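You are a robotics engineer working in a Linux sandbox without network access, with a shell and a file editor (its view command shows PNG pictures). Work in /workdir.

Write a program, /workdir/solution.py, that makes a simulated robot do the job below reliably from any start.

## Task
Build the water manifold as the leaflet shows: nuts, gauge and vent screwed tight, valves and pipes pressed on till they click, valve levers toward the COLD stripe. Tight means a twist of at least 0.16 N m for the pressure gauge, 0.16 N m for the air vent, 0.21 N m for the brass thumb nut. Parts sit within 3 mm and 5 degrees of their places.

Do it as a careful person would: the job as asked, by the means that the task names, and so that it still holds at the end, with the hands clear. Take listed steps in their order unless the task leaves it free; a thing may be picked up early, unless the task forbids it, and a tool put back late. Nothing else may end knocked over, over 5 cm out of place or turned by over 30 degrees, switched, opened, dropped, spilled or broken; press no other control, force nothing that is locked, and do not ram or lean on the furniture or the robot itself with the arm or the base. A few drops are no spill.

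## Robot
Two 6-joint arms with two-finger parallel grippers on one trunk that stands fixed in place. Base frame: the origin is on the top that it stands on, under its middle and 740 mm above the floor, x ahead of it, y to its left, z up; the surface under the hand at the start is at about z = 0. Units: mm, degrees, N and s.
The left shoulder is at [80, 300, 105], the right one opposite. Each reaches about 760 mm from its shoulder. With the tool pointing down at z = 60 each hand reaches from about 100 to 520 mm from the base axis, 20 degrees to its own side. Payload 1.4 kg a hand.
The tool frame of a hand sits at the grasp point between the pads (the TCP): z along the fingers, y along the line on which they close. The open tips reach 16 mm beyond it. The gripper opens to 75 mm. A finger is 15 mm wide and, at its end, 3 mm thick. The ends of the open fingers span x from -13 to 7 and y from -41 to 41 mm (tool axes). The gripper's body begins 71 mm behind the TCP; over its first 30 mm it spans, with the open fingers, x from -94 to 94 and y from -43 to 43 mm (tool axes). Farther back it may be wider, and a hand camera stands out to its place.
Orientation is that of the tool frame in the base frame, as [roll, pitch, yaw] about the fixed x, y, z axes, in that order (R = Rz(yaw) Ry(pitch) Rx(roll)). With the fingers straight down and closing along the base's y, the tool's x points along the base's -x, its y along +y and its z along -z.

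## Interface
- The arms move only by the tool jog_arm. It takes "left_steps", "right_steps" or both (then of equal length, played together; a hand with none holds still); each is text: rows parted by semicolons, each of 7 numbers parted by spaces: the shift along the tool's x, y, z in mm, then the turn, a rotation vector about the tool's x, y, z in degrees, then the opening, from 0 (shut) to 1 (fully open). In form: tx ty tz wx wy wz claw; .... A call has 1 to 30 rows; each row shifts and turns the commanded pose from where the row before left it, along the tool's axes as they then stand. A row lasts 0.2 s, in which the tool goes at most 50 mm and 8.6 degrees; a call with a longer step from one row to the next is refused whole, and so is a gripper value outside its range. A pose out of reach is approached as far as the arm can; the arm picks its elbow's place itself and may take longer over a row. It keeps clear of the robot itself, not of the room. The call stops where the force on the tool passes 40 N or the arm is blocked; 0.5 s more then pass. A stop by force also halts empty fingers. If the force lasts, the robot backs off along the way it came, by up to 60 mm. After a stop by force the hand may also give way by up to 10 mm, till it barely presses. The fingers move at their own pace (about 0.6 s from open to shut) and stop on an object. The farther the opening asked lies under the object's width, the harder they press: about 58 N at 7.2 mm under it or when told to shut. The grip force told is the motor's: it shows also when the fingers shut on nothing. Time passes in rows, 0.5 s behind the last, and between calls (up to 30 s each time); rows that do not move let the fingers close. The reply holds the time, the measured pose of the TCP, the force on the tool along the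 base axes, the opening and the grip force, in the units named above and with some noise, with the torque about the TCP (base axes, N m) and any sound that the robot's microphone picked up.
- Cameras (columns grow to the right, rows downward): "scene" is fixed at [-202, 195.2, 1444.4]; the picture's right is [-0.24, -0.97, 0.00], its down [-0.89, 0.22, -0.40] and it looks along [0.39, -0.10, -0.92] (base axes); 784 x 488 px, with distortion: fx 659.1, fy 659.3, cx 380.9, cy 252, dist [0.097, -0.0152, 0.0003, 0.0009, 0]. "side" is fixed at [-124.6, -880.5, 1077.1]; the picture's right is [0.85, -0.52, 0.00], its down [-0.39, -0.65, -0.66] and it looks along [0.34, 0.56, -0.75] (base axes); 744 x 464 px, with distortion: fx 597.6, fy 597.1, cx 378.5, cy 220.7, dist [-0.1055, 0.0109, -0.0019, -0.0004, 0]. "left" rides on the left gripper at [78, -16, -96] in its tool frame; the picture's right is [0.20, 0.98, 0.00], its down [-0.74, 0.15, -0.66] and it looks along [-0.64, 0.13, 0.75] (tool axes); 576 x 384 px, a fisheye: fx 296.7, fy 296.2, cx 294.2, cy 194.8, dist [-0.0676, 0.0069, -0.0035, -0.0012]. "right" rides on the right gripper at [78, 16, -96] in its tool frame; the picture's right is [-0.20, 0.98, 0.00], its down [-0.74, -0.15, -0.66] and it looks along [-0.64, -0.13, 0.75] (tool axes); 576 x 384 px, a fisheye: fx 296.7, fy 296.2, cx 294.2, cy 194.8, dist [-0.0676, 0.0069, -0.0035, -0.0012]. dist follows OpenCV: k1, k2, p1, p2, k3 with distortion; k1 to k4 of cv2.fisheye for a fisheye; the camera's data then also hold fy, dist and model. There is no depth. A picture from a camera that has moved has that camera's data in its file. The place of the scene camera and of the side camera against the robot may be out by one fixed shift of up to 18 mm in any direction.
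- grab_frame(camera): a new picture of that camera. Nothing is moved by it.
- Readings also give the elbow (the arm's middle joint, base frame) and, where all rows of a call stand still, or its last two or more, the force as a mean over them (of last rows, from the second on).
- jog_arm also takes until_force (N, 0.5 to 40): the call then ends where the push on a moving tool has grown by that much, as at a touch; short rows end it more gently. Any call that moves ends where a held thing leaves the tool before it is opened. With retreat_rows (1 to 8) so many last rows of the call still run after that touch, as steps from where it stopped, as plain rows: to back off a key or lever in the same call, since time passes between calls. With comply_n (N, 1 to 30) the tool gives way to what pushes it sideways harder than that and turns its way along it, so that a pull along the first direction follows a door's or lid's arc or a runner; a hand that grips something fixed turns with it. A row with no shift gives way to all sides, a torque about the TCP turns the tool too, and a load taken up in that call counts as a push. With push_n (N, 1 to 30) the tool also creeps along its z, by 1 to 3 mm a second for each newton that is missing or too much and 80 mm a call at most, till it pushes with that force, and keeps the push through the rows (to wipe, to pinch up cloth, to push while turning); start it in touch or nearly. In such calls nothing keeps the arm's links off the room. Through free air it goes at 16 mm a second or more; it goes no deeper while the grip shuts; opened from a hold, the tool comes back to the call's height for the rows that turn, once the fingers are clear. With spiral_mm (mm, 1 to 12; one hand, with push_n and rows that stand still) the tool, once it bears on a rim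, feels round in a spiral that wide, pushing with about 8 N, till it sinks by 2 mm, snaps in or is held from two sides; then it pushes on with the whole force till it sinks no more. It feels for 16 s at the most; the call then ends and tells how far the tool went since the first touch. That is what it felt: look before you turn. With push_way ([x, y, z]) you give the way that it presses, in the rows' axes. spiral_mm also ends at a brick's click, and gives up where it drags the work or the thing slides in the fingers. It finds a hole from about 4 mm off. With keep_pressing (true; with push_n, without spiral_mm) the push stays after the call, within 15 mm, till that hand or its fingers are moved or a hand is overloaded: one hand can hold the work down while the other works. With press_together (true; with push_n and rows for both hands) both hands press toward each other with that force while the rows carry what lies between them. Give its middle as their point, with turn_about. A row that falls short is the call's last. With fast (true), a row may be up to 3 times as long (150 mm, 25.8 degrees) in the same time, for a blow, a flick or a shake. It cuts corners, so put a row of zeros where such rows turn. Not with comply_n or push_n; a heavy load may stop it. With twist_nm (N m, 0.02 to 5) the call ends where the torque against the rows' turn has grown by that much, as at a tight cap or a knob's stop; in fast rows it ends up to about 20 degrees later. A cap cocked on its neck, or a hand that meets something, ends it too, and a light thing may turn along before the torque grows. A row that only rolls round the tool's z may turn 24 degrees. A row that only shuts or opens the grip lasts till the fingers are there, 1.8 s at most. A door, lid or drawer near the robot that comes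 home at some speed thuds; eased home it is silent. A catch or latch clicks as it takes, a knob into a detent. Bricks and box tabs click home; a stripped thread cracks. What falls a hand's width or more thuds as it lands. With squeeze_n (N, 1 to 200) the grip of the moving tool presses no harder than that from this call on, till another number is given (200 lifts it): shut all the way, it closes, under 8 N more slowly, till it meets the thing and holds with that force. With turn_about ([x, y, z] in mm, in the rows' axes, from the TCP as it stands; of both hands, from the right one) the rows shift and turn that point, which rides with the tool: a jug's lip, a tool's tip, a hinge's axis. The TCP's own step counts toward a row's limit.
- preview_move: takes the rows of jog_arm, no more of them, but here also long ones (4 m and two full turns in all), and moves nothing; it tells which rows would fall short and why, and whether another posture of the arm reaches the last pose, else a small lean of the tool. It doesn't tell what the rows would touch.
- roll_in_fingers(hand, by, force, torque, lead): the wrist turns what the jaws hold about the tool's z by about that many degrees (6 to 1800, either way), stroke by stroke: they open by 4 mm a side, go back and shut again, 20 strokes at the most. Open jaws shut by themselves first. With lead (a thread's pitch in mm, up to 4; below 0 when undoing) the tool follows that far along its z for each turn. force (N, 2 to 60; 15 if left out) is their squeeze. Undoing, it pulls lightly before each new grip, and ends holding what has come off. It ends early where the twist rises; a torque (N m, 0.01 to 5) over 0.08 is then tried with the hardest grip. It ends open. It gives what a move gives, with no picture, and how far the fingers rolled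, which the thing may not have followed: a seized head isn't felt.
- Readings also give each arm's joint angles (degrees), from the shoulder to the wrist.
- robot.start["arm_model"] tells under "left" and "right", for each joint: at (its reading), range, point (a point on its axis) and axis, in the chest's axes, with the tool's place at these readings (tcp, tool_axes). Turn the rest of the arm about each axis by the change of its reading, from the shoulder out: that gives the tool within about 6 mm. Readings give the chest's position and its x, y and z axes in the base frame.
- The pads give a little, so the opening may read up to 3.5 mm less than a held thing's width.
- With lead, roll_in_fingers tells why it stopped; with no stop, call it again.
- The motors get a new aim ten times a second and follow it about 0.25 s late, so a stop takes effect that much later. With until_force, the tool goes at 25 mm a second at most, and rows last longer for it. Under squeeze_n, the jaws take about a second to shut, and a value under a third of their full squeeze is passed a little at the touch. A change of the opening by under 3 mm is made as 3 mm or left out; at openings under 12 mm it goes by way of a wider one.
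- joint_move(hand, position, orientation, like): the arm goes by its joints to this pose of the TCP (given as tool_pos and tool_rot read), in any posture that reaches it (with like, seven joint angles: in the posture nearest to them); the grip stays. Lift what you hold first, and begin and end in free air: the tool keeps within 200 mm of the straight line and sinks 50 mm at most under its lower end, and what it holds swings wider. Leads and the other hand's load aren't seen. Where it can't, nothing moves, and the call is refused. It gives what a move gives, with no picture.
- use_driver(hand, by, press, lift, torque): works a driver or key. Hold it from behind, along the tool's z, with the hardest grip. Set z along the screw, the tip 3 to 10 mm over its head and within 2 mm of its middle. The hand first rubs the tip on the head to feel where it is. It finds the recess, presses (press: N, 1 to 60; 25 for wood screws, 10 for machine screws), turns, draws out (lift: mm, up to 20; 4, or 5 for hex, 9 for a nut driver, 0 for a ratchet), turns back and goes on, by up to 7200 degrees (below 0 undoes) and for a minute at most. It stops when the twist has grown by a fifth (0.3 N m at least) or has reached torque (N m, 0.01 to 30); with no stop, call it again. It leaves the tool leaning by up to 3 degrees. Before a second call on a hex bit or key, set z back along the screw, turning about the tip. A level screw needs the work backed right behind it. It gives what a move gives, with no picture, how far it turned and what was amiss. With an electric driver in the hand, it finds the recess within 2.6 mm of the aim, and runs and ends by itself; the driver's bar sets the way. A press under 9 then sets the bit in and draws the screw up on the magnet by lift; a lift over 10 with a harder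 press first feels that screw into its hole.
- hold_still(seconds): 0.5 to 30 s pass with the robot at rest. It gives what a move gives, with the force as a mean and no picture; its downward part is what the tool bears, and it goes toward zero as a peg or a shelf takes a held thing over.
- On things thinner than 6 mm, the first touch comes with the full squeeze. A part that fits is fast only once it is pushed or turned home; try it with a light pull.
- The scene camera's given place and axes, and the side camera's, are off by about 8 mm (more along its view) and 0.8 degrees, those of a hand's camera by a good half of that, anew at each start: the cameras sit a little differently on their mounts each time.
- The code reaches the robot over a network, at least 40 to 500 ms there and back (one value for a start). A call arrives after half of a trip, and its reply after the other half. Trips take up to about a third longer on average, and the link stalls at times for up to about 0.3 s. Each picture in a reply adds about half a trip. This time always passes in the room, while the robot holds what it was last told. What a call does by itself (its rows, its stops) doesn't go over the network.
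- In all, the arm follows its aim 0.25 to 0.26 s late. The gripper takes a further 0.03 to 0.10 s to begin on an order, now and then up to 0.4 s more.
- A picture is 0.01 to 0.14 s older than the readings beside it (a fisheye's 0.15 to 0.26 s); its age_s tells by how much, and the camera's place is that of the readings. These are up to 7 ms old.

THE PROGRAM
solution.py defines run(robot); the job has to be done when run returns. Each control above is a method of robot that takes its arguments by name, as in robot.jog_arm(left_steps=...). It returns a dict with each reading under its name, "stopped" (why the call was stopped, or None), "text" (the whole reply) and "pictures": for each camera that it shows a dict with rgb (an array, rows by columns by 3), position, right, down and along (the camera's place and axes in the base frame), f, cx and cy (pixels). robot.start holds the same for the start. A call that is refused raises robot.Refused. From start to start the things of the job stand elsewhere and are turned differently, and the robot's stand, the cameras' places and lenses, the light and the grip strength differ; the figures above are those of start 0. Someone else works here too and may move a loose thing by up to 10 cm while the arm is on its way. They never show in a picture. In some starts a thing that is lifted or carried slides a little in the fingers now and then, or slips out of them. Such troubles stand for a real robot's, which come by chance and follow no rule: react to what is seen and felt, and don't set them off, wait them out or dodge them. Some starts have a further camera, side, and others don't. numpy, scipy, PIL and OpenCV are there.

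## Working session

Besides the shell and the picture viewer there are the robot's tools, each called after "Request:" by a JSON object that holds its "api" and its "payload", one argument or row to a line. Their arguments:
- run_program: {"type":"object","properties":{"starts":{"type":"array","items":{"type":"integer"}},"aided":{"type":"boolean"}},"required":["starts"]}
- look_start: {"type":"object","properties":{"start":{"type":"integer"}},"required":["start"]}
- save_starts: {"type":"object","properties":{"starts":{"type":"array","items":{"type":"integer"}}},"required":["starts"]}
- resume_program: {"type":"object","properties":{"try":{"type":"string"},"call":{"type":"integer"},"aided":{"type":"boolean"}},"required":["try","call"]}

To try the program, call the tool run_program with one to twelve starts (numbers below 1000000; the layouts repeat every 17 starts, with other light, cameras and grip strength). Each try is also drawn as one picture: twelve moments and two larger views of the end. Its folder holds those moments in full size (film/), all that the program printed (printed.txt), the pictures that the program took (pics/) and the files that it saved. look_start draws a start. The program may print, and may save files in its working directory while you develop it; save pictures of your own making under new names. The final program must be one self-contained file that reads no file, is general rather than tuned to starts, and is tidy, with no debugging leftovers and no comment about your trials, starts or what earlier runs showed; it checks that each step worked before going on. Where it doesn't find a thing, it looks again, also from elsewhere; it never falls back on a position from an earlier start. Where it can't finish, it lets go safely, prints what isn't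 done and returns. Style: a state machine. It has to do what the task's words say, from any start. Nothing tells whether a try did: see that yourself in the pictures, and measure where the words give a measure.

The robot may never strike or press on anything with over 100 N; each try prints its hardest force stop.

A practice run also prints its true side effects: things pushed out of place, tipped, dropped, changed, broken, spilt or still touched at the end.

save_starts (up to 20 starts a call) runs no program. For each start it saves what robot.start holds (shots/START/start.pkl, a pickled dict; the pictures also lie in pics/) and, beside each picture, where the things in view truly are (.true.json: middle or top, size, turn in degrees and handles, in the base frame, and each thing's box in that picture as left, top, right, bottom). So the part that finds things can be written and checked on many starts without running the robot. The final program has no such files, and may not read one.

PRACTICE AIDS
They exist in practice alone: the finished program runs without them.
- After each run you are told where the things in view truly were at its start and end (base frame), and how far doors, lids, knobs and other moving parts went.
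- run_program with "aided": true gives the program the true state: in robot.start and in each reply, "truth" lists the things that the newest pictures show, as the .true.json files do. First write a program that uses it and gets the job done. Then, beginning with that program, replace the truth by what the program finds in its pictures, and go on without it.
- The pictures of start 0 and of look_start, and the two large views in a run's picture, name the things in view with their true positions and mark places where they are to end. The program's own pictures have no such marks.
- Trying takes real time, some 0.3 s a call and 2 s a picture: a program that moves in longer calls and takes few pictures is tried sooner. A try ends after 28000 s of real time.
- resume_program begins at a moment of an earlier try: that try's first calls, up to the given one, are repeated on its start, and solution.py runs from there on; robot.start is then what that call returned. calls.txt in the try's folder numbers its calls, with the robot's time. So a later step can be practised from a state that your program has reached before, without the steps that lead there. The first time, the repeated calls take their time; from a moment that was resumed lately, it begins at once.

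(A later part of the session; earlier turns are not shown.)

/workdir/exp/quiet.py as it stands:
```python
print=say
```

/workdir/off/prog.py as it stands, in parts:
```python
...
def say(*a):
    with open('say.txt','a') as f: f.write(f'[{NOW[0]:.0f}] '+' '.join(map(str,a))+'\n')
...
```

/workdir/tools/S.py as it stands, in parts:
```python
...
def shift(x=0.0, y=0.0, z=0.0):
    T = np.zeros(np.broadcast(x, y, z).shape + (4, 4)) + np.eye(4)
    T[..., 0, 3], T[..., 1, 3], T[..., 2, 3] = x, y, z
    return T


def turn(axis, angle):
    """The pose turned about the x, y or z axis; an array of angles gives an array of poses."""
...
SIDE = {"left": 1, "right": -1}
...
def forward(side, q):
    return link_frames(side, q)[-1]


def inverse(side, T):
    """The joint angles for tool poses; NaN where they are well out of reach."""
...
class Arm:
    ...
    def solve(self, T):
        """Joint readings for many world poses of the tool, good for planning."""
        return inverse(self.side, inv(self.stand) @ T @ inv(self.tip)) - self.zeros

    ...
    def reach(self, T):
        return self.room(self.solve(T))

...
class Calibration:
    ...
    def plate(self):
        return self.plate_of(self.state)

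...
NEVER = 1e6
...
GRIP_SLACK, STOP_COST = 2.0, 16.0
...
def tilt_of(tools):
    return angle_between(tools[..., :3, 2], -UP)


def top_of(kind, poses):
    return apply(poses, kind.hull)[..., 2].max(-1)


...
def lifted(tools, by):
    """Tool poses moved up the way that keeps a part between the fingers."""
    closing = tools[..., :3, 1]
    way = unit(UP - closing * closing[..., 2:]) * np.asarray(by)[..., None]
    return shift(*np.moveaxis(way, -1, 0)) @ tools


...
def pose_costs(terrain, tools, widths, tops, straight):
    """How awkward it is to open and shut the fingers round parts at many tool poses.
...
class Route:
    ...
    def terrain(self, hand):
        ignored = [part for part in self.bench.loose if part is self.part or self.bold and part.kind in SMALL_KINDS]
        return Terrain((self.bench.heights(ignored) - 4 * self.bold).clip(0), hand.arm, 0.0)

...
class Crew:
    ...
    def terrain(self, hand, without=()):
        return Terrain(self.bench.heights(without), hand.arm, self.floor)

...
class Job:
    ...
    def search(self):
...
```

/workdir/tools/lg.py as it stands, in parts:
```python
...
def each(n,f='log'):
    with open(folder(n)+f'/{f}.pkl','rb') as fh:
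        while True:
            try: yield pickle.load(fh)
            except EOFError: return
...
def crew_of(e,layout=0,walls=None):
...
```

```bash
cd /workdir/tools; cat > t113.py <<'EOF'
from lg import *
np.set_printoptions(precision=1,suppress=True,linewidth=220)
run,t0,t1=sys.argv[1],float(sys.argv[2]),float(sys.argv[3])
for e in each(run,'trace'):
    if t0<=e['t']<=t1:
        side=SIDE[e['hand']]; qa=inverse(side,e['aim']); now=forward(side,e['q'])
        print(round(e['t'],1),e['hand'][0],'/'.join(e['by'][-2:]).ljust(22),'q',e['q'].round(0).astype(int),'d',qa-e['q'],'dp',(e['aim']-now)[:3,3],(e['stopped'] or '')[:50],[x[:100] for x in e['text']][:2] or '')
EOF
python t113.py 022_start345 355 480
```

```text
356.4 l peck/settle            q [ 17  -9 119  51 102  40] d [ 0.2  0.2  0.7 -0.4  0.3  0.3] dp [-1.4  0.  -3.9]  
358.3 l peck/glide             q [ 17  -9 120  49 102  40] d [ 0.1  1.1  2.4 -2.5  0.3  0.3] dp [ -1.5   0.5 -15.2]  
359.6 l back_off/glide         q [ 18  -9 118  52 102  40] d [-0.   0.2 -0.5  0.3  0.1 -0.1] dp [1.  0.1 1.3]  
362.1 l peck/settle            q [ 18  -9 119  51 102  40] d [ 0.   0.3  0.6 -0.3  0.1  0. ] dp [-1.4  0.6 -4.4]  
364.1 l peck/glide             q [ 18  -9 120  49 102  40] d [-0.1  0.9  2.6 -2.7 -0.4 -0.4] dp [ -2.   -0.1 -15.1]  
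365.3 l back_off/glide         q [ 17  -9 118  52 101  40] d [-0.4  0.2 -0.3  0.2 -0.3 -0.4] dp [0.7 0.9 0.7]  
367.7 l peck/settle            q [ 17  -9 119  51 101  40] d [ 0.3  0.2  0.8 -0.5  0.4  0.4] dp [-1.7 -0.  -4.7]  
370.1 l peck/settle            q [ 17  -9 119  51 102  40] d [ 0.1  0.   0.7 -0.5  0.3  0.1] dp [-1.1  0.9 -3.5]  
371.9 l peck/glide             q [ 17  -8 122  47 102  40] d [ 0.1  0.1  1.  -0.7  0.  -0.4] dp [-2.4  0.8 -5.2]  
373.4 l lay/glide              q [ 17  -8 125  44 102  40] d [-0.5 -0.1  1.1 -0.7 -0.8 -0.8] dp [-2.8  1.7 -4.6]  
374.6 l withdraw/relax         q [ 17  -8 125  44 102  40] d [-0.1 -0.   0.1 -0.   0.   0. ] dp [-0.1  0.5 -0.2]  
375.8 l withdraw/set_opening   q [ 17  -8 125  44 102  40] d [-0.2 -0.   0.1 -0.  -0.  -0.1] dp [ 0.1  0.9 -0.1]  
377.4 l withdraw/glide         q [ 17  -8 121  48 102  40] d [-0.1 -0.9 -0.3  0.5 -0.1  0. ] dp [-0.4  0.2  5.1]  
385.0 l go/follow              q [  4 -34 142  63  77 -89] d [-0.3  0.1  0.5 -0.1 -0.3 -0.5] dp [-1.9  0.1 -2.9]  
388.1 l take/settle            q [  6 -31 145  61  79 -87] d [ 0.   0.3  0.5 -0.1  0.4  0. ] dp [-2.1  1.4 -2.8]  
389.9 l take/glide             q [  7 -30 149  57  79 -87] d [-0.2  0.3  0.7 -0.4  0.3 -0.7] dp [-2.1  1.6 -3.8]  
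391.1 l take/set_opening       q [  7 -30 149  56  79 -87] d [-0.5 -0.1  0.7 -0.3  0.1 -0.7] dp [-1.6  1.7 -2.6]  
393.0 l take/glide             q [  6 -31 145  61  79 -87] d [-0.7 -0.8 -0.4  0.5  0.1 -0.6] dp [1.2 1.8 3.6]  
398.5 l go/follow              q [37 46 36 81 95 55] d [ 0.2 -0.6  1.1  1.9 -0.   0.4] dp [-10.    5.3  -1.9]  
401.3 l peck/settle            q [39 51 37 81 97 57] d [ 0.3 -0.8  2.6 -1.1  0.3  0.4] dp [-3.6  0.4 -5.5]  
403.8 l peck/settle            q [39 50 39 80 97 57] d [ 0.4 -0.4  2.1 -0.8  0.2  0.2] dp [-4.  -0.  -5.8]  
405.4 l peck/glide             q [39 48 44 77 97 57] d [ 0.2 -1.2  2.3 -1.3 -0.2  0.1] dp [-2.8 -0.4 -0.7]  
409.6 l screw_on/sweep         q [ 41  51  40  79  81 -49] d [-0.2 -1.3  2.6 -1.  -0.6 -0.7] dp [-2.7  2.2 -1.4]  
410.9 l withdraw/relax         q [ 41  52  38  81  82 -49] d [-0.  -1.1  1.8 -1.3 -0.1 -0.4] dp [ 0.2 -0.   0.5]  
412.1 l withdraw/set_opening   q [ 41  52  38  80  82 -49] d [-0.1 -1.1  2.1 -1.  -0.2 -0.5] dp [-1.2  1.7 -0.1]  
413.7 l withdraw/glide         q [ 41  48  42  78  82 -49] d [-0.1 -2.5  2.8 -1.8 -0.2 -0.6] dp [-0.4  0.9  7.4]  
419.8 l go/follow              q [37 43 43 81 96 70] d [-0.4 -2.   2.1 -0.7  0.1  0.2] dp [-1.1  5.3  6.2]  
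422.7 l screw_down/settle      q [39 45 45 79 98 72] d [ 0.4 -0.2  1.5 -0.8  0.6  0.5] dp [-2.4 -0.8 -5.7]  
424.1 l screw_down/glide       q [39 50 39 81 98 73] d [ 0.2 -0.7  2.3  0.1  0.1  0.1] dp [-6.8  3.5 -4.8]  
429.5 l stroke/sweep           q [ 42  51  39  81  78 -66] d [-0.2 -1.4  2.7 -0.8  1.2 -3.2] dp [ 2.1  6.5 -0.2]  
433.4 l screw_down/sweep       q [39 51 39 82 98 72] d [-0.2 -1.8  3.1 -0.7 -0.   0.2] dp [-4.2  5.1  0.2]  
438.9 l stroke/sweep           q [ 41  51  40  81  79 -67] d [-0.  -1.7  2.4 -0.7 -0.2 -2. ] dp [-1.8  2.   3.5]  
442.7 l screw_down/sweep       q [39 51 38 81 98 72] d [-0.  -1.8  3.4  0.1 -0.   0.1] dp [-8.4  7.1 -1.5]  
448.3 l stroke/sweep           q [ 41  52  37  79  80 -70] d [ 0.4 -2.5  4.4  1.3 -0.8  0.1] dp [-18.    8.   -1.2]  
449.5 l withdraw/relax         q [ 41  53  33  79  80 -70] d [ 0.1 -1.4  3.6  0.1 -0.3 -0.1] dp [-9.4  5.9 -5.6]  
450.7 l withdraw/set_opening   q [ 41  54  32  78  81 -70] d [ 0.2 -2.2  5.5  1.8 -0.8  0.3] dp [-20.6  12.5 -10.5]  
452.5 l withdraw/glide         q [ 41  48  40  76  81 -69] d [ 0.1 -2.3  3.7 -0.8 -0.9  0.1] dp [-8.6  2.5  1.2]  
458.5 l go/follow              q [37 44 42 81 96 70] d [-0.5 -2.8  3.3 -1.3  0.1  0.2] dp [-1.5  6.6  7.2]  
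461.3 l screw_down/settle      q [39 49 39 81 99 73] d [ 0.2 -0.9  3.4 -1.6  0.   0.1] dp [-3.5  1.  -7.6]  
463.9 l screw_down/settle      q [39 48 41 80 98 73] d [ 0.3 -0.7  3.  -1.5  0.4  0.3] dp [-3.6  0.5 -7.9]  
465.1 l withdraw/relax         q [39 49 38 81 98 73] d [ 0.1 -1.1  3.  -0.7  0.   0. ] dp [-5.2  3.4 -5. ]  
466.1 l withdraw/set_opening   q [39 49 38 81 98 73] d [ 0.1 -1.2  3.1 -0.7  0.   0. ] dp [-5.3  3.4 -5.1]  
467.7 l withdraw/glide         q [39 45 43 79 98 73] d [ 0.1 -2.4  3.4 -1.9 -0.1  0. ] dp [-2.6  1.3  4.6]  
469.7 l go/follow              q [ 41  42  44  80 107  79] d [ 0.2 -2.4  3.3 -1.9  0.2  0.2] dp [-3.   0.7  4.8]  
472.4 l screw_down/settle      q [ 43  46  44  79 109  82] d [ 0.3 -0.7  2.7 -1.5  0.3 -0. ] dp [-3.   0.8 -6.6]  
475.0 l screw_down/settle      q [ 43  45  46  78 109  82] d [ 0.2 -0.5  2.2 -1.2  0.1  0.1] dp [-2.7  0.2 -5.7]  
476.4 l screw_down/glide       q [ 43  50  40  82 108  82] d [ 0.2 -0.5  2.  -0.6 -0.3  0.2] dp [-4.4  0.6 -5.2]  
```

```bash
cd /workdir/tools; ls -la ../runs/022_start345/ ../runs/019_start218/ ../runs/019_start209 | grep pkl; cat > t114.py <<'EOF'
from lg import *
np.set_printoptions(precision=1,suppress=True,linewidth=220)
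def arc(terrain, seat, hold, width, top, straight, room):
    angles = np.arange(0, -720, -5.0)
    tools = seat @ turn("z", angles) @ hold
    free = (pose_costs(terrain, tools, width, top, straight) < NEVER)&(terrain.arm.reach(lifted(tools,straight))>room)
    free[1:] &= np.abs(np.diff(terrain.arm.solve(tools)[:, 5])) < 30
    spans = [5.0 * (np.argmin(np.r_[free[first:], False]) - 1) for first in range(72)]
    return angles[np.argmax(spans)], max(spans)
for run in sys.argv[1:]:
  for e in each(run):
    if 'screw_down' in e['tag']:
        C=crew_of(e); step=C.bench.steps[e['step']]; kind=step.kind
        seat=C.bench.plate@step.seat@shift(z=GRIP_SLACK)
        print(run,int(e['t']),kind.name,seat[:3,3],'used',e['hand'],'rise',round(step.rise,1))
        for h in C.hands:
            T=C.terrain(h,[step])
            out=[(round(tilt_of(g)),[int(arc(T,seat,g,w,top_of(kind,seat)+step.rise,step.rise,r)[1]) for r in (2.5,4,5,6.5)]) for g,w in zip(kind.grips,kind.widths) if tilt_of(g)<31]
            out=[o for o in out if max(o[1])>0]
            if out: print('    ',h.name,out)
EOF
python t114.py 022_start345
```

```text
-rw-r--r--   1 agent agent  745039 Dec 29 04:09 trace.pkl
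-rw-r--r--   1 agent agent  812557 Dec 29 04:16 trace.pkl
-rw-r--r--   1 agent agent 157953800 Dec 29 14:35 log.pkl
-rw-r--r--   1 agent agent    832868 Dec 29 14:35 trace.pkl
022_start345 419 nut [435.   -1.2  55.8] used left rise 7.0
     left [(30, [30, 20, 20, 20]), (20, [30, 25, 20, 20]), (10, [25, 20, 20, 15]), (5, [25, 20, 15, 10]), (0, [20, 15, 5, -5]), (10, [145, 130, 115, 95]), (20, [160, 160, 150, 150]), (30, [160, 160, 160, 155])]
     right [(30, [25, 20, 20, 20]), (20, [30, 25, 20, 20]), (10, [25, 20, 20, 15]), (5, [20, 20, 15, 10]), (0, [20, 15, 5, -5]), (10, [140, 120, 110, 90]), (20, [160, 160, 150, 150]), (30, [160, 160, 160, 150])]
022_start345 458 nut [435.4  -1.3  55.8] used left rise 6.1
     left [(30, [30, 20, 20, 20]), (20, [30, 25, 20, 20]), (10, [25, 20, 20, 15]), (5, [25, 20, 15, 10]), (0, [20, 10, 5, -5]), (10, [150, 130, 120, 100]), (20, [160, 160, 150, 150]), (30, [160, 160, 160, 155])]
     right [(30, [25, 20, 20, 20]), (20, [30, 25, 20, 20]), (10, [25, 20, 20, 15]), (5, [25, 20, 15, 10]), (0, [20, 15, 5, -5]), (10, [140, 125, 110, 90]), (20, [160, 160, 150, 150]), (30, [160, 160, 160, 150])]
022_start345 469 nut [437.7  -3.1  55.8] used left rise 6.1
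     left [(30, [25, 20, 20, 20]), (20, [25, 20, 20, 20]), (10, [20, 20, 20, 15]), (5, [20, 20, 15, 5]), (0, [15, 5, 0, -5]), (10, [130, 115, 100, 80]), (20, [160, 150, 150, 150]), (30, [160, 160, 160, 150])]
     right [(30, [25, 25, 20, 20]), (20, [30, 25, 20, 20]), (10, [25, 20, 20, 20]), (5, [25, 20, 20, 10]), (0, [20, 10, 5, -5]), (10, [140, 120, 110, 90]), (20, [160, 155, 150, 150]), (30, [160, 160, 155, 155])]
022_start345 660 nut [ 172.9 -116.9   55.8] used right rise 7.2
     left [(20, [40, 40, 35, 30]), (10, [50, 40, 40, 35]), (5, [55, 50, 45, 35]), (0, [80, 70, 60, 50]), (5, [230, 230, 225, 225]), (10, [230, 225, 225, 220]), (20, [200, 190, 190, 180]), (30, [180, 180, 180, 170])]
     right [(30, [60, 60, 60, 60]), (20, [280, 270, 270, 270]), (10, [260, 260, 260, 260]), (5, [255, 250, 250, 250]), (0, [250, 245, 240, 240]), (5, [240, 240, 235, 230]), (10, [230, 230, 230, 220]), (20, [210, 210, 210, 205]), (30, [80, 80, 80, 80])]
022_start345 872 gauge [376.2 -52.2  50. ] used right rise 3.6
     left [(30, [25, 25, 25, 25]), (25, [25, 25, 25, 20]), (20, [25, 25, 25, 20]), (15, [25, 25, 25, 15]), (10, [25, 25, 20, 15]), (5, [25, 20, 15, 10]), (0, [20, 15, 5, 0]), (10, [155, 135, 125, 105]), (15, [165, 155, 150, 145]), (20, [165, 160, 155, 150]), (25, [165, 160, 155, 155]), (30, [165, 160, 160, 155])]
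     right [(30, [45, 45, 45, 35]), (25, [50, 45, 40, 40]), (20, [55, 45, 45, 40]), (15, [55, 50, 50, 45]), (10, [65, 60, 60, 50]), (5, [90, 80, 70, 65]), (0, [235, 235, 235, 230]), (5, [235, 230, 225, 225]), (10, [225, 225, 225, 220]), (15, [225, 220, 215, 215]), (20, [215, 215, 215, 205]), (25, [210, 205, 200, 195]), (30, [200, 195, 195, 185])]
022_start345 1080 vent [342.6  14.   50. ] used left rise 3.6
     left [(30, [45, 40, 40, 35]), (25, [45, 40, 40, 40]), (20, [50, 45, 45, 40]), (15, [55, 50, 45, 40]), (10, [60, 55, 50, 45]), (5, [75, 70, 65, 55]), (0, [235, 235, 235, 230]), (5, [235, 230, 230, 225]), (10, [230, 225, 225, 220]), (15, [225, 220, 220, 215]), (20, [220, 210, 205, 200]), (25, [200, 200, 195, 190]), (30, [190, 190, 190, 180])]
     right [(30, [40, 40, 30, 30]), (25, [40, 35, 35, 30]), (20, [40, 35, 35, 35]), (15, [40, 40, 40, 35]), (10, [50, 45, 40, 35]), (5, [55, 50, 45, 40]), (0, [85, 75, 65, 55]), (5, [235, 230, 225, 225]), (10, [225, 225, 225, 215]), (15, [220, 210, 205, 195]), (20, [200, 195, 190, 185]), (25, [190, 185, 185, 175]), (30, [185, 180, 175, 175])]
```

```bash
cd /workdir; cat src/04_parts.py
```

```text
# ------------------------------------------------------------------------------------- parts

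ALONG_X, ALONG_Y = turn("y", 90), turn("x", -90)
PLATE_TOP, BAR_TOP, SADDLE_X, BAR_Y, SADDLE_FLOOR, STUD_TOP = 6.0, 41.8, 128.0, 37.5, 16.0, 67.0
STUB_XS, NIPPLE_X = (-84.0, -28.0, 28.0), 84.0
FINGER_SECTIONS = ((16, 5.0, 5.8, -4.0, 0.0, 2.8), (12.5, 8.5, 5.6, -9.6, 0.2, 3.8),
                   (-8.4, 10.3, 5.4, -27.7, 0.8, 7.5), (-21.2, 6.0, 5.6, -39.7, 1.8, 12.3),
                   (-48, 6.1, 5.5, -63.9, 3.5, 23.8), (-62, 8.0, 7.5, -70.0, 3.5, 45.0))


def finger_corners(opening, s):
    """The four corners of each section of one finger, in the tool's frame."""
    return np.array([[(front, s * (opening / 2 + inner), z), (edge, s * (opening / 2 + outer), z),
                      (back, s * (opening / 2 + inner + 2), z), (back, s * (opening / 2 + inner), z)]
                     for z, front, edge, back, inner, outer in FINGER_SECTIONS])


@functools.cache
def gripper_solids(opening):
    solids = [box((-94, 2), (-48, 48), (-100, -60), BLACK, traced=False)]
    for s in (-1, 1):
        solids += [Solid(np.vstack(pair), BLACK, traced=k < 4)
                   for k, pair in enumerate(itertools.pairwise(finger_corners(opening, s)))]
    return solids


ARM_SOLIDS = [[box(*spans, BLACK, traced=False)] for spans in (
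    ((-45, 65), (-45, 45), (-100, 45)), ((-45, 45), (-48, 48), (-45, 305)), ((-100, 40), (-45, 45), (-40, 285)),
    ((-45, 45), (-50, 50), (-40, 110)), ((-100, 5), (-50, 50), (-190, -50)), ((0, 100), (-40, 40), (-125, -85)))]
STAND = [drum(125, (0, 40), BLACK, shift(-5), 12, traced=False),
         *(box((5, 105), (s * 195, s * 405), (0, 8), BLACK, traced=False) for s in (-1, 1)),
         *(drum(110, (0, 150), BLACK, shift(60, s * 300), 12, traced=False) for s in (-1, 1))]


def arm_bodies(side, q):
    """Rough boxes round the links of an arm, to know what it hides in a picture."""
    frames = link_frames(side, q)
    return list(zip([*ARM_SOLIDS, gripper_solids(75)], frames[:4] + 3 * frames[6:]))


def either_way(*tilts):
    return sorted({s * tilt for s in (-1, 1) for tilt in tilts})


def grips(point, spins, tilts, width, depth=6.0, cost=0.0, frame=np.eye(4)):
    """Grips round a point of a part, from above its z axis or tilted about the closing line.

    The point lies between the pads by the given depth beyond the TCP; with no depth, the lowest
    corner of the fingertips is level with it.
    """
    spin, tilt = grid(spins, tilts).T
    poses = shift(*point) @ frame @ turn("z", spin) @ turn("y", 180 - tilt) @ shift(1.0, 0.0, -(depth or 12))
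    if depth is None:
        poses[:, 2, 3] += point[2] - apply(poses, finger_corners(width, 1).reshape(-1, 3))[..., 2].min(1)
    return [(T, width, cost) for T in poses]


class Kind:
    """A sort of part: its shape, the ways it can lie and be gripped, and the turns that don't matter.

    A rest is its pose when it lies at the table's origin, and a lean one in which it is propped up.
    Marks are the places of its colours by which it is first noticed. A stop is a pose in which it
    may be let go on the table, with the rest that it then comes to. After a half turn about its flip
    axis a part looks much the same, but need not fit that way, so it is kept the way round that it came.
    """

    def __init__(self, name, solids, rests, marks, holds=(), spins=1, flip=None, yaw_step=15, leans=(),
                 stops=None, weight=0.9):
        self.name, self.solids, self.marks, self.weight = name, solids, marks, weight
        self.rests, self.plain_rests = [*rests, *leans], len(rests)
        self.stops = stops or [(rest, rest) for rest in rests[:2]]
        self.round, self.yaw_step = spins > 2, yaw_step
        corners = np.vstack([solid.points for solid in solids])
        self.middle = (corners.min(0) + corners.max(0)) / 2
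        self.top, self.radius = corners[:, 2].max(), norm(corners - self.middle).max()
        self.symmetries = turn("z", np.arange(spins) * 360 / spins)
        self.over = shift(*self.middle * UP) @ turn(flip, 180) @ shift(*-self.middle * UP) if flip else None
        self.likenesses = np.concatenate([self.symmetries, self.symmetries @ self.over]) if flip else self.symmetries
        self.grips, self.widths, self.grip_costs = (np.array([hold[k] for hold in holds]) for k in range(3))
        self.skin = Skin(solids, np.clip(self.radius / 11, 2.2, 5.0))
        self.hull = thinned(np.vstack([corners, self.skin.points]), 9.0)

    def resting(self, T):
        """The plain rest on the table that is nearest to a pose, and whether it is close to it."""
        spun = T @ turn("z", heading(T[2, :2]) + 180) if self.round and abs(T[2, 2]) < 0.97 else T
        poses, rests = spun @ self.likenesses, np.array(self.rests[:self.plain_rests])
        leans = angle_between(poses[:, None, 2, :3], rests[:, 2, :3])
        i, j = np.unravel_index(leans.argmin(), leans.shape)
        middle = apply(T, self.middle)
        level = turned_about(middle, swing(poses[i, :3, :3] @ rests[j, 2, :3], UP)) @ T
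        drop = middle[2] - apply(rests[j], self.middle)[2]
        return shift(z=-drop) @ level, leans[i, j] < 7 and abs(drop) < 3.5


def end_to_end(length, cost):
    """Grips on both ends of a round part that lies on its side."""
    return grips((0, 0, length / 2), (90, 270), (0,), length, 10, cost, turn("y", -90))


def lying(height, middle, roll=0.0):
    """The rest of a part whose z axis lies level, along the table's x."""
    return shift(z=height) @ turn("x", roll) @ ALONG_X @ shift(z=-middle)


def on_table(solids, T):
    """The pose raised or lowered until the solids just touch the table."""
    return shift(z=-min(apply(T, solid.points)[:, 2].min() for solid in solids)) @ T


def plate_kind():
    """The plate's x runs toward the inlets and its y toward the HOT stripe."""
    solids = [box((-169.5, 169.5), (-77.8, 77.8), (5, 6), GREY),
              box((-95, 95), (59.1, 75), (6, 6.3), RED),
              box((-95, 95), (-75, -59.1), (6, 6.3), BLUE)]
    for x in (-SADDLE_X, SADDLE_X):
        def prism(section):
            return Solid([(x + dx, y, z) for dx in (-10.9, 10.9) for y, z in section], BLACK)

        block = (23.6, SADDLE_FLOOR), (23.6, 36), (19.6, 40)
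        post = (51.4, SADDLE_FLOOR), (51.4, 36), (55.5, 40), (61.8, 40), (61.8, SADDLE_FLOOR)
        solids += [box((x - 10.9, x + 10.9), (-61.8, 61.8), (6, SADDLE_FLOOR), BLACK),
                   prism([(s * y, z) for s in (-1, 1) for y, z in block]),
                   drum(8, (40, STUD_TOP), GREY, shift(x))]
        for s in (-1, 1):
            solids.append(prism([(s * y, z) for y, z in post]))
            solids += [box((x + k * 12, x + k * 15.8), (s * 56.3, s * 61.8), (30, 49.7), BLACK)
                       for k in (-1, 1)]
    marks = [(colour, (x, y, 6)) for colour, y in ((RED, 67), (BLUE, -67)) for x in (-50, -25, 0, 25, 50)]
    return Kind("plate", solids, [np.eye(4)], marks, yaw_step=4)


def bar_kind(colour):
    axis = shift(z=15.2) @ ALONG_X
    solids = [box((-145.3, 145.3), (-12.4, 12.4), (2.6, 27.3), WOOD, traced=False),
              box((-145.3, 145.3), (-12.4, 12.4), (27.3, 27.8), GREY),
              drum(24.3, (-153.9, -145.3), BRASS, axis, 6), drum(24.3, (145.3, 151.2), BRASS, axis, 6),
              drum(18.2, (151.2, 172.3), COPPER, axis), drum(11.6, (34.6, 43), BRASS, shift(NIPPLE_X))]
    solids += [box((s * 104.1, s * 115.8), (-14.9, 14.9), (0, 30.3), colour) for s in (-1, 1)]
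    solids += [drum(22.6, (27.8, 34.6), BRASS, shift(x), 6, 30) for x in (*STUB_XS, NIPPLE_X)]
    for x in STUB_XS:
        solids += [drum(15.7, (34.6, 52.6), COPPER, shift(x)), drum((15.7, 13), (52.6, 54), COPPER, shift(x)),
                   drum(8.4, (54, 54.2), BLACK, shift(x))]
    holds = [hold for x, cost in ((4, 0), (-22, 3), (30, 3), (-50, 10), (56, 10))
             for hold in grips((x, 0, 14), (0, 180), range(-30, 31, 10), 25, cost=cost)]
    holds += [hold for s in (-1, 1) for hold in grips((0, 3 * s, 15.2), (0, 180), (-20, 0, 20), 25, 12, 6,
                                                     turn("x", -90 * s))]
    rests = [on_table(solids, turn("x", roll)) for roll in (0, -90, 90)]
    stops = [(on_table(solids, turn("x", roll)), rests[0]) for roll in (0, -32, 32)]
    return Kind(f"{NAMES[colour]} bar", solids, rests, [(colour, (x, 0, 25)) for x in (-110, 110)],
                holds, 1, "z", 3, stops=stops, weight=5.3)


def clamp_kind():
    solids = [box((-10.95, 10.95), (-60.8, 60.8), (0, 11.7), BLACK)]
    places = ((0, 0), (-14, 4), (14, 4), (-30, 16), (30, 16))
    holds = [hold for y, cost in places for hold in grips((0, y, 2.5), (90,), range(-40, 41, 10), 22, None, cost)]
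    holds += [hold for y, cost in places
              for hold in grips((-1, y, 5.85), (90, 270), (-30, -15, 0, 15, 30), 12, 16, cost, turn("y", -90))]
    rests = [np.eye(4), shift(z=11) @ ALONG_X @ shift(z=-6)]
    leans = [on_table(solids, turn("x", lean)) for lean in (-30, -14, 14, 30)]
    stops = [(rests[0], rests[0]), (on_table(solids, turn("y", 47)), shift(-4))]
    return Kind("clamp", solids, rests, [(BLACK, (0, 0, 6))], holds, 2, "y", 6, leans, stops)


def nut_kind():
    solids = [drum(27.2, (0.1, 13.9), BRASS), drum(7.5, (-0.1, 14.1), BLACK, traced=False)]
    holds = grips((0, 0, 3.5), (0,), either_way(0, 5, 10, 20, 30, 40), 28, None)
    holds += grips((0, 0, 7), (0,), either_way(55, 60), 28, 10, 4) + end_to_end(14, 6)
    return Kind("nut", solids, [np.eye(4), lying(14, 7)], [(BRASS, (0, 0, 7))], holds, 24, "y",
                stops=[(np.eye(4), np.eye(4))])


def gauge_kind():
    solids = [drum(21.5, (0, 14.6), BRASS), drum(39.2, (14.6, 34.6), BLACK, traced=0.3),
              drum(36.3, (34.6, 34.8), GREY)]
    holds = grips((0, 0, 26), (0,), range(-60, 61, 5), 40, 8)
    holds += grips((0, 0, 24), (0,), either_way(75, 90), 40, 8, 2)
    holds += grips((0, 0, 21), (0,), either_way(120, 130, 140, 150), 40, 9, 2)
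    holds += end_to_end(35, 6)
    rests = [np.eye(4), lying(20, 24), shift(z=35) @ turn("y", 180)]
    return Kind("gauge", solids, rests, [(GREY, (0, 0, 35)), (BRASS, (0, 0, 7)), (BLACK, (0, 0, 24))], holds, 24,
                leans=[on_table(solids, turn("y", 58))])


def vent_kind():
    solids = [drum(20.8, (0, 15.2), BRASS), drum(29.4, (15.2, 43.6), BRASS),
              drum((29.4, 26.8), (43.6, 44.8), BRASS), drum(10.2, (44.8, 54.4), RED)]
    holds = grips((0, 0, 36), (0,), range(-60, 61, 5), 30, 7)
    holds += grips((0, 0, 30), (0,), either_way(75, 90, 105, 120, 135), 30)
    holds += [hold for z in (21, 30, 39) for hold in grips((0, 0, z), (0,), either_way(75, 90, 105), 30, 11, 8)]
    holds += end_to_end(54, 6)
    leans = [shift(z=19) @ turn("y", lean) @ shift(z=-28) for lean in (70, 105)]
    return Kind("vent", solids, [np.eye(4), lying(15, 28)], [(BRASS, (0, 0, 26))], holds, 24, leans=leans)


def valve_kind(colour):
    """A valve's lever lies toward its -y, where the camera is to see it. It comes lying with its x up."""
    solids = [drum(24.4, (0.7, 55.3), BRASS), drum(25.2, (2.4, 7.2), colour), drum(25.2, (48.8, 53.6), colour),
              drum(15, (0.6, 55.4), WOOD, traced=False), drum(9.7, (-19, -12), BRASS, shift(z=28) @ ALONG_Y, 12),
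              Solid([(s * x, y, 28 + k * z) for s in (-1, 1) for k in (-1, 1) for y in (-24.2, -18.9)
                     for x, z in ((6, 13), (3.3, 15.7))], colour)]
    holds = [hold for spin, cost in ((90, 0), (70, 1), (110, 1))
             for hold in grips((0, 0, 44), (spin,), range(-30, 31, 10), 25, 4, cost)]
    holds += grips((0, -6.2, 36), (0, 180), range(-30, 31, 10), 37.5, cost=2)
    for roll in (-15, 15):
        for z, tilts in ((36, (*range(30, 61, 5), 75, 90)), (20, (105, 120, 135, 150))):
            holds += grips((0, 0, z), (0, 180), either_way(*tilts), 38.5, 8.5, 2, turn("z", roll) @ shift(y=-6.6))
        for tilts, depth, cost in (((0, 15, 28, 36, 44), 12, 4), ((42, 47, 51), 17, 12)):
            holds += grips((0, 0, 28), (90, 270), either_way(*tilts), 56, depth, cost,
                           turn("z", roll) @ turn("y", 6 * roll))
    over = turned_about((0, 0, 28), (0, 180, 0))
    rests = [np.eye(4), lying(12.5, 28, 15) @ over]
    return Kind(f"{NAMES[colour]} valve", solids, rests, [(BRASS, (0, 0, 28))], holds, 1, "y",
                stops=[(rest, rest) for rest in (*rests, over)])


@functools.cache
def rack_kind(holes):
    """The rack with pipes in these holes."""
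    pipes = [drum(15.7, (38, 87), colour, shift(x, y)) for colour, x, y in holes]
    return Kind("rack", RACK_WOOD + pipes, [np.eye(4)], [(colour, (x, y, 65)) for colour, x, y in holes[:3]],
                yaw_step=5)


def pipe_kind(colour):
    holds = [hold for z in (48, 62) for hold in grips((0, 0, z), (0,), range(-60, 61, 10), 16, 4)]
    holds += grips((0, 0, 48), (0,), either_way(50, 60, 75, 90), 16, 9, 2)
    return Kind(f"{NAMES[colour]} pipe", [drum(15.7, (0.1, 79.9), colour)], [np.eye(4), lying(8, 40)],
                [(colour, (0, 0, 40))], holds, 24, "y", 10, weight=0.1)


NAMES = {RED: "red", BLUE: "blue"}
RACK_HOLES = tuple((colour, x, y) for colour, y in ((RED, 24), (BLUE, -24)) for x in (-55, 0, 55))
RACK_WOOD = [box((-82, 155), (-48, 76), (0, 8), WOOD, traced=False),
             box((-81, 81), (-45, 45), (8, 38), WOOD, traced=False),
             *(drum(12, (8, 22), WOOD, shift(125, y), 8, traced=False) for y in (-16, 44))]
PLATE, CLAMP, NUT, GAUGE, VENT = plate_kind(), clamp_kind(), nut_kind(), gauge_kind(), vent_kind()
BARS, VALVES, PIPES = ({colour: make(colour) for colour in NAMES} for make in (bar_kind, valve_kind, pipe_kind))
SMALL_KINDS = [CLAMP, NUT, GAUGE, VENT, *VALVES.values()]
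```

```bash
cd /workdir; python - <<'EOF'
import glob,re,collections
C=collections.Counter(); ex=[]
for f in sorted(glob.glob('runs/0[12][0-9]_start*/say.txt')):
    if f.split('/')[1][:3] not in ('016','018','019','022'): continue
    kind=None; L=open(f).read().split('\n')
    for i,l in enumerate(L):
        m=re.search(r'(ENTER|FASTEN) \d+:(.*?) ?$',l)
        if m: kind=m.group(2).split()[-1]
        m=re.search(r'(pressed|thumbed) (True|False)(.*)',l)
        if m:
            n=sum('exert' in x for x in L[max(0,i-6):i])
            C[kind,m.group(1),m.group(2),n>0]+=1
            if kind=='valve' and m.group(2)=='False' or m.group(1)=='thumbed' and m.group(2)=='False': ex.append((f.split('/')[1],kind,l,n))
for k in sorted(C): print(k,C[k])
for e in ex: print(e)
EOF
```

```text
('pipe', 'pressed', 'False', False) 96
('pipe', 'pressed', 'True', True) 162
('pipe', 'thumbed', 'True', True) 96
('valve', 'pressed', 'False', True) 1
('valve', 'pressed', 'True', True) 261
('valve', 'thumbed', 'False', True) 3
('022_start343', 'valve', '[1803]    pressed False [-0.6, 0.8, 1.2]', 4)
('022_start343', 'valve', '[1824]    thumbed False', 4)
('022_start343', 'valve', '[1840]    thumbed False', 4)
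('022_start343', 'valve', '[1856]    thumbed False', 4)
```

```bash
cd /workdir; cat src/08_bench.py
```

```text
# --------------------------------------------------------------------- what is on the table

CHART_STEP = 4
CHART = np.dstack([map_places()[::CHART_STEP, ::CHART_STEP], np.zeros(np.array(MAP_SHAPE) // CHART_STEP)])
OWN_SPACE = (CHART[..., 0] < 440) & (np.abs(CHART[..., 1]) < 390)
SURE = 0.45
LOOK_NOISE = np.diag([0.8, 0.8, 0.8, 0.4, 0.4, 0.4]) ** 2


def merged(*estimates):
    """The pose and the information that several pairs of pose and information come to."""
    base = estimates[0][0]
    total = sum(information for _, information in estimates)
    pull = sum(information @ untwist(inv(base) @ T) for T, information in estimates)
    return base @ twist(np.linalg.solve(total + 1e-3 * np.eye(6), pull)), total


@dataclass(eq=False)
class Part:
    """A loose part, and what the looks since it last moved have told about its pose.

    Where the last look had it sunk into the table, it is the arm that is off by as much. A bar's
    backing is how much more of its outline has been seen this way round than end for end.
    """
    kind: Kind
    pose: np.ndarray
    quality: float = 0.0
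    hole: tuple = None
    failures: int = 0
    sunk: float = 0.0
    backing: float = 0.0
    handled: bool = False
    information: np.ndarray = field(default_factory=lambda: np.zeros((6, 6)))

    @property
    def centre(self):
        return apply(self.pose, self.kind.middle)

    @property
    def body(self):
        return self.kind.solids, self.pose

    def askew(self, skew):
        """The pose to which fingers that come a little askew, by this rotation vector, turn the part."""
        pose = turned_about(self.centre, skew) @ self.pose
        lowest = [apply(T, self.kind.hull)[:, 2].min() for T in (self.pose, pose)]
        return shift(z=0.6 * (lowest[0] - lowest[1])) @ pose

    def move(self, pose, quality):
        self.pose, self.quality, self.sunk, self.information = pose, quality, 0.0, np.zeros((6, 6))

    def turn_by(self, symmetry):
        """Describes the same place of the part in another of its equal frames."""
        R = np.kron(np.eye(2), symmetry[:3, :3])
        R[:3, 3:] = np.radians(np.cross(symmetry[:3, 3], symmetry[:3, :3].T).T)
        self.pose, self.information = self.pose @ symmetry, R.T @ self.information @ R

    def turn_toward(self, pose, frames):
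        poses = self.pose @ frames
        turns = [gap(T, pose)[1] for T in poses] + 2 * angle_between(poses[:, :3, 2], pose[:3, 2])
        self.turn_by(frames[turns.argmin()])

    def update(self, sighting):
        kind, pose, told = self.kind, sighting.pose, sighting.fit.information
        estimates = [(pose, told @ np.linalg.inv(np.eye(6) + LOOK_NOISE @ told) + belief(pose, 30, 15))]
        distance, angle = gap(self.pose, pose)
        if distance < 7 and angle < 14:
            estimates.append((self.pose, 0.3 * self.information))
        else:
            self.quality = 0.0
        pose, self.information = merged(*estimates)
        rest, level = kind.resting(pose)
        if level:
            pose = merged((pose, self.information), (rest, belief(rest, (1e3, 1e3, 1.5), (0.3, 0.3, 1e3))))[0]
        self.sunk = max(0.0, -apply(pose, kind.hull)[:, 2].min())
        self.pose, self.quality = shift(z=self.sunk) @ pose, max(self.quality, sighting.quality)

    def clashes_with(self, other):
        """Whether this part and another one, or a sighting, claim the same room."""
        if CLAMP in (self.kind, other.kind) and NUT in (self.kind, other.kind):
            return False
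        mine = apply(self.pose, self.kind.middle + 0.6 * (self.kind.hull - self.kind.middle))
        theirs = apply(other.pose, other.kind.middle + 0.6 * (other.kind.hull - other.kind.middle))
        return norm(mine[:, None] - theirs).min() < 5


@dataclass(frozen=True)
class Joint:
    """How a part goes onto its seat. Heights are those of its foot above the seat.

    Out of line it first touches at the height entry; within the radius play it slips on. Led to the
    height probe, it is felt to be on if it gets below the height caught. A part that is laid is
    pushed by its bias along the plate's x, so that clamps stay off the coloured bands of the bars.
    A thread takes so many degrees and so much travel, and is then tried with a twist well over tight.
    """
    way: str
    entry: float
    probe: float
    caught: float
    play: float
    twist: float = 0.0
    degrees: float = 1.0
    travel: float = 0.0
    bias: float = 0.0


@dataclass(eq=False)
class Step:
    """One part of the leaflet. It is placed once the part is on its seat, and done once it is fast."""
    panel: int
    kind: Kind
    seat: np.ndarray
    joint: Joint
    carrier: "Step" = None
    placed: bool = False
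    fast: bool = False
    done: bool = False
    failures: int = 0
    fastenings: int = 0
    turned: float = 0.0
    skew: float = 0.0

    @property
    def flaw(self):
        """What the part has still to become, if anything."""
        return "fitted" if not self.placed else "fast" if not self.fast else "straight" * int(abs(self.skew) > 5)

    @property
    def rise(self):
        """How high the part still stands above its seat, by the turns that it has had."""
        return 0.0 if self.fast else self.joint.travel * max(1 - self.turned / self.joint.degrees, 0.0)

    def solids(self):
        return [solid.placed(self.seat) for solid in self.kind.solids]


def leaflet():
    rows, ends = ((RED, BAR_Y), (BLUE, -BAR_Y)), (-SADDLE_X, SADDLE_X)
    bars = {colour: Step(2, BARS[colour], shift(0, y, 13.7), Joint("lay", 27, 11, 19.5, 2.0, bias=0.6))
            for colour, y in rows}
    clamps = [Step(3, CLAMP, shift(x, 0, 41.8), Joint("lay", 25, 11, 16.5, 1.3, bias=2.5 * np.sign(x))) for x in ends]
    nuts = [Step(4, NUT, shift(x, 0, 53.8), Joint("screw", 13, 4, 8.2, 1.3, 0.36, 2190, 7.4)) for x in ends]
    nipple = Joint("screw", 11.5, 1, 8.6, 1.8, 0.4, 1068, 4.4)
    fittings = [Step(5, kind, shift(NIPPLE_X, y, 48), nipple, bars[colour])
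                for kind, (colour, y) in zip((VENT, GAUGE), rows)]
    valves = [Step(6 + (colour == BLUE), VALVES[colour], shift(x, y, 48), Joint("press", 19.5, 7, 13.5, 2.5),
                   bars[colour]) for colour, y in rows for x in STUB_XS]
    pipes = [Step(8, PIPES[valve.kind.solids[1].colour], shift(z=35) @ valve.seat, Joint("press", 21, 8, 13.5, 1.5),
                  valve) for valve in valves]
    return [*bars.values(), *clamps, *nuts, *fittings, *valves, *pipes]


class Chart:
    """Where the table has been seen to be bare, where it is blocked, and where a look may be worthwhile."""

    def __init__(self):
        self.seen, self.wood, self.ridges = np.zeros((3, *CHART.shape[:2]))
        self.stood_on = np.zeros(CHART.shape[:2], bool)
        self.interest = 1.0 * in_workspace(CHART)

    def note(self, view, bodies, weight=1.0):
        uv = view.project(CHART)
        shows = view.inside(uv, 8) & (sample(view.mask(bodies + view.cover, 5).astype(np.uint8), uv) == 0)
        trust = weight * shows * (unit(view.eye - CHART)[..., 2] - 0.35).clip(0)
        mm = view.focal[0] / max(view.eye[2], 250)
        light = np.log(cv2.GaussianBlur(view.rgb[..., 1].astype(np.float32), (0, 0), 1.8 * mm) + 4)
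        grooves = cv2.morphologyEx(light, cv2.MORPH_BLACKHAT, square(2 * round(7 * mm) + 1))
        self.seen += trust
        self.wood += trust * (view.colours(uv)[..., WOOD] > 0.5)
        self.ridges += trust * sample(cv2.GaussianBlur(np.minimum(grooves, 0.4), (0, 0), 5.5 * mm), uv)
        self.interest *= 1 - 0.9 * shows * sight_value(view.eye, CHART)

    def mark(self, bodies):
        """Notes that what hides the table here is no wall, and forgets what has been taken for the table."""
        fresh = (grown(height_map(bodies), 20)[::CHART_STEP, ::CHART_STEP] > 0) & ~self.stood_on
        self.seen[fresh] = self.wood[fresh] = self.ridges[fresh] = 0
        self.stood_on |= fresh

    def bare(self, speckled=False):
        """Where there is nothing but table. Specks and thin lines on it are mostly grain or shadow."""
        known = self.stood_on | (self.seen > 0)
        rough = ((self.wood < 0.6 * self.seen) | (self.ridges > 0.07 * self.seen)).astype(np.uint8)
        if speckled:
            rough &= cv2.dilate(cv2.morphologyEx(rough, cv2.MORPH_OPEN, square(3)), square(5))
        return known & (rough == 0)

    def blocked(self):
        """The leaflet, the walls and any other wide stretch that is not seen to be table."""
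        other = (~OWN_SPACE & ~self.stood_on & (self.wood <= 0.6 * self.seen)).astype(np.uint8)
        return cv2.morphologyEx(cv2.morphologyEx(other, cv2.MORPH_CLOSE, square(3)), cv2.MORPH_OPEN, square(7)) > 0

    def walls(self):
        """Heights of what blocks the table. They rise away from the robot, as a leaning leaflet does."""
        blocked = self.blocked()
        total = np.cumsum(blocked, 0)
        run = total - np.maximum.accumulate(np.where(blocked, 0, total), 0)
        heights = np.where(blocked, 40 + 1.7 * run * CHART_STEP * CELL, 0)
        return np.kron(heights, np.ones((CHART_STEP, CHART_STEP))).astype(np.float32)

    def wonder(self, place, radius):
        """Makes a look round a place worthwhile."""
        self.interest = np.maximum(self.interest, np.exp(-norm(CHART[..., :2] - place[:2]) / radius))


class Bench:
    """The plate with what has been built on it, the rack and the loose parts."""

    def __init__(self):
        self.plate, self.rack, self.loose, self.steps = None, None, [], leaflet()
        self.chart, self.dropped, self.mishaps, self.leeway = Chart(), set(), [], 0.0

    def assembly(self, without=()):
        """The solids of the plate and of all that is on it, in the plate's frame."""
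        return PLATE.solids + [solid for step in self.steps if step.placed and step not in without
                               for solid in step.solids]

    def built(self, without=()):
        return [] if self.plate is None else [(self.assembly(without), self.plate)]

    def bodies(self, without=()):
        rack = [] if self.rack is None else [(RACK_WOOD, self.rack)]
        return self.built(without) + rack + [part.body for part in self.loose if part not in without]

    def heights(self, without=()):
        """The height map of all but some loose parts or a step, in which things are slimmer by the leeway."""
        return np.maximum(-grown(-height_map(self.bodies(without)), self.leeway), self.chart.walls())

    def parts(self, kind):
        return [part for part in self.loose if part.kind is kind]

    def lacking(self, kind, quality=0.0):
        """How many more parts of a kind are needed than have been seen that well.

        One that has escaped the fingers time and again may be a mere shadow, and is left out for a while.
        """
        return (sum(step.kind is kind and not step.placed for step in self.steps)
                - sum(part.quality >= quality and (part.handled or part.failures % 4 < 3) for part in self.parts(kind)))

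    def lose(self, part):
        self.loose.remove(part)
        self.chart.wonder(part.centre, 110)

    def drop(self, kind, place):
        self.dropped.add(kind)
        self.chart.wonder(place, 130)

    def on_plate(self, part):
        return (np.abs(apply(inv(self.plate), part.centre)[:2]) < (185, 95)).all()

    def absorb(self, view, reach):
        """Brings the known parts within reach of a view up to date, adds new ones, and returns both."""
        self.dropped = {kind for kind in self.dropped if self.lacking(kind, SURE) > 0}
        evidence = Evidence(view)
        if self.dropped or any(self.on_plate(part) and not part.hole for part in self.loose):
            evidence.explain(self.built())
        else:
            evidence.hide(view.mask(self.built(), 3))
        seen, doubted = self.find_rack(evidence, reach), {}
        for part in sorted((part for part in self.loose if not part.hole), key=lambda part: -part.kind.radius):
            sighting = Sighting(evidence, part.kind, Fit(part.pose, None))
            if sighting.visible > 0.3 and norm(part.centre - view.eye) < reach + part.kind.radius:
                sighting = examine(evidence, part.kind, part.pose, self.bodies([part]))
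                if not sighting.confirms(part):
                    doubted[part] = sighting
                    continue
                part.update(sighting)
                seen.append(part)
            evidence.hide(view.mask([part.body], 3))
        others = self.built() + [part.body for part in seen]
        needed = [step.kind for step in self.steps if not step.placed]
        pipes = [kind for kind in PIPES.values() if kind in self.dropped or kind in (part.kind for part in doubted)]
        odd = [part for part in doubted if part.failures or part.handled and not part.kind.resting(part.pose)[1]]
        fallen = (self.dropped | {part.kind for part in odd}) - set(BARS.values())
        ground = -grown(-height_map(self.bodies(doubted)), 5)
        for kinds in (BARS.values(), SMALL_KINDS + pipes):
            wanted = [kind for kind in kinds if kind in needed]
            for sighting in recognise(evidence, wanted, others, reach, fallen, ground):
                seen += self.admit(sighting, doubted)
        for part, sighting in doubted.items():
            if part in self.loose and part not in seen:
                if sighting.refuted:
                    self.lose(part)
                elif sighting.clear and sighting.quality > 0.6 * part.quality:
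                    part.update(sighting)
                    seen.append(part)
        seen = [part for part in seen if part in self.loose]
        for part in seen:
            if part.kind in BARS.values():
                self.find_inlet(evidence, part)
        self.chart.mark(self.bodies([part for part in self.loose if part.quality < SURE and not part.hole]))
        self.chart.note(view, self.bodies())
        return seen

    def admit(self, sighting, doubted):
        """Takes in a newly recognised part, unless one that has been seen better is in its place."""
        rivals = [part for part in self.loose if part.clashes_with(sighting)]
        if any(part.quality > 1.2 * sighting.quality and not (part in doubted and doubted[part].refuted)
               for part in rivals):
            return []
        if any(step.placed and Part(step.kind, self.plate @ step.seat).clashes_with(sighting)
               for step in self.steps if step.kind not in BARS.values() or sighting.kind not in self.dropped):
            return []
        strays = [part for part, doubt in doubted.items()
                  if part.handled and doubt.refuted and norm(part.centre - sighting.centre) < 120]
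        known = [part for part in rivals + strays if part.kind is sighting.kind]
        part = known[0] if known else Part(sighting.kind, sighting.pose)
        self.loose = [other for other in self.loose if other not in (*rivals, part)] + [part]
        doubted.pop(part, None)
        before = part.pose
        part.move(sighting.pose, 0.0)
        part.update(sighting)
        if part.handled or part.backing:
            part.turn_toward(before, part.kind.likenesses)
        return [part]

    def find_inlet(self, evidence, bar):
        """Weighs one more look at which end of a bar is its inlet."""
        kept, flipped = (examine(evidence, bar.kind, T, self.bodies([bar]), (5, 3, 2)).fit
                         for T in bar.pose @ bar.kind.likenesses)
        bar.backing += kept.score * kept.count - flipped.score * flipped.count
        if bar.backing < 0:
            bar.turn_by(bar.kind.over)
            bar.backing *= -1

    def find_top(self, part):
        """Settles which side is the top of a clamp, nut or pipe, which look the same either way up.

        A clamp that is found on its edge has tipped off its nearest neighbour, with its top away from that.
        """
        top, ways = part.pose[:3, 2], [other.centre - part.centre for other in self.loose if other is not part]
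        tipped = part.kind is CLAMP and not part.handled and abs(top[2]) < 0.5 and ways
        if part.kind in (CLAMP, NUT, *PIPES.values()) and (top @ min(ways, key=norm) > 0 if tipped else top[2] < -0.5):
            part.turn_by(part.kind.over)

    def find_rack(self, evidence, reach):
        """Places the rack by the pipes that are still in it, and returns these if they are seen."""
        racked = [part for part in self.loose if part.hole]
        holes = RACK_HOLES if self.rack is None else tuple(sorted(part.hole for part in racked))
        if not holes:
            return []
        kind, view, sighting = rack_kind(holes), evidence.view, None
        others = self.built() + [part.body for part in self.loose if not part.hole]
        if self.rack is not None:
            sighting = Sighting(evidence, kind, Fit(self.rack, None))
            if sighting.visible > 0.4 and norm(self.rack[:3, 3] - view.eye) < reach + 80:
                prior = belief(self.rack, (15, 15, 2), (0.5, 0.5, 2))
                sighting = Sighting(evidence, kind, fit(view, kind.solids, self.rack, prior, others, (10, 6, 3, 2)))
            elif racked[0].quality > 0:
                evidence.hide(view.mask([part.body for part in racked], 4))
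                return []
        if sighting is None or sighting.fit.count == 0 or sighting.share < 0.2:
            if sighting is not None and sighting.fit.count and sighting.refuted and racked[0].quality > 0:
                self.chart.wonder(self.rack[:3, 3], 110)
                for part in racked:
                    part.quality = 0.0
            sighting = next((found for found in recognise(evidence, [kind], others, reach + 80)
                             if found.visible > 0.9), None)
        if sighting is None or not sighting.clear:
            return []
        if self.rack is None:
            racked = [Part(PIPES[hole[0]], sighting.pose, hole=hole) for hole in holes]
            self.loose += racked
        self.rack = levelled(sighting.pose)
        for part in racked:
            part.move(self.rack @ shift(*part.hole[1:], 8), max(sighting.quality, SURE))
            part.sunk = -sighting.pose[2, 3]
        evidence.hide(view.mask([part.body for part in racked], 3))
        return racked
```

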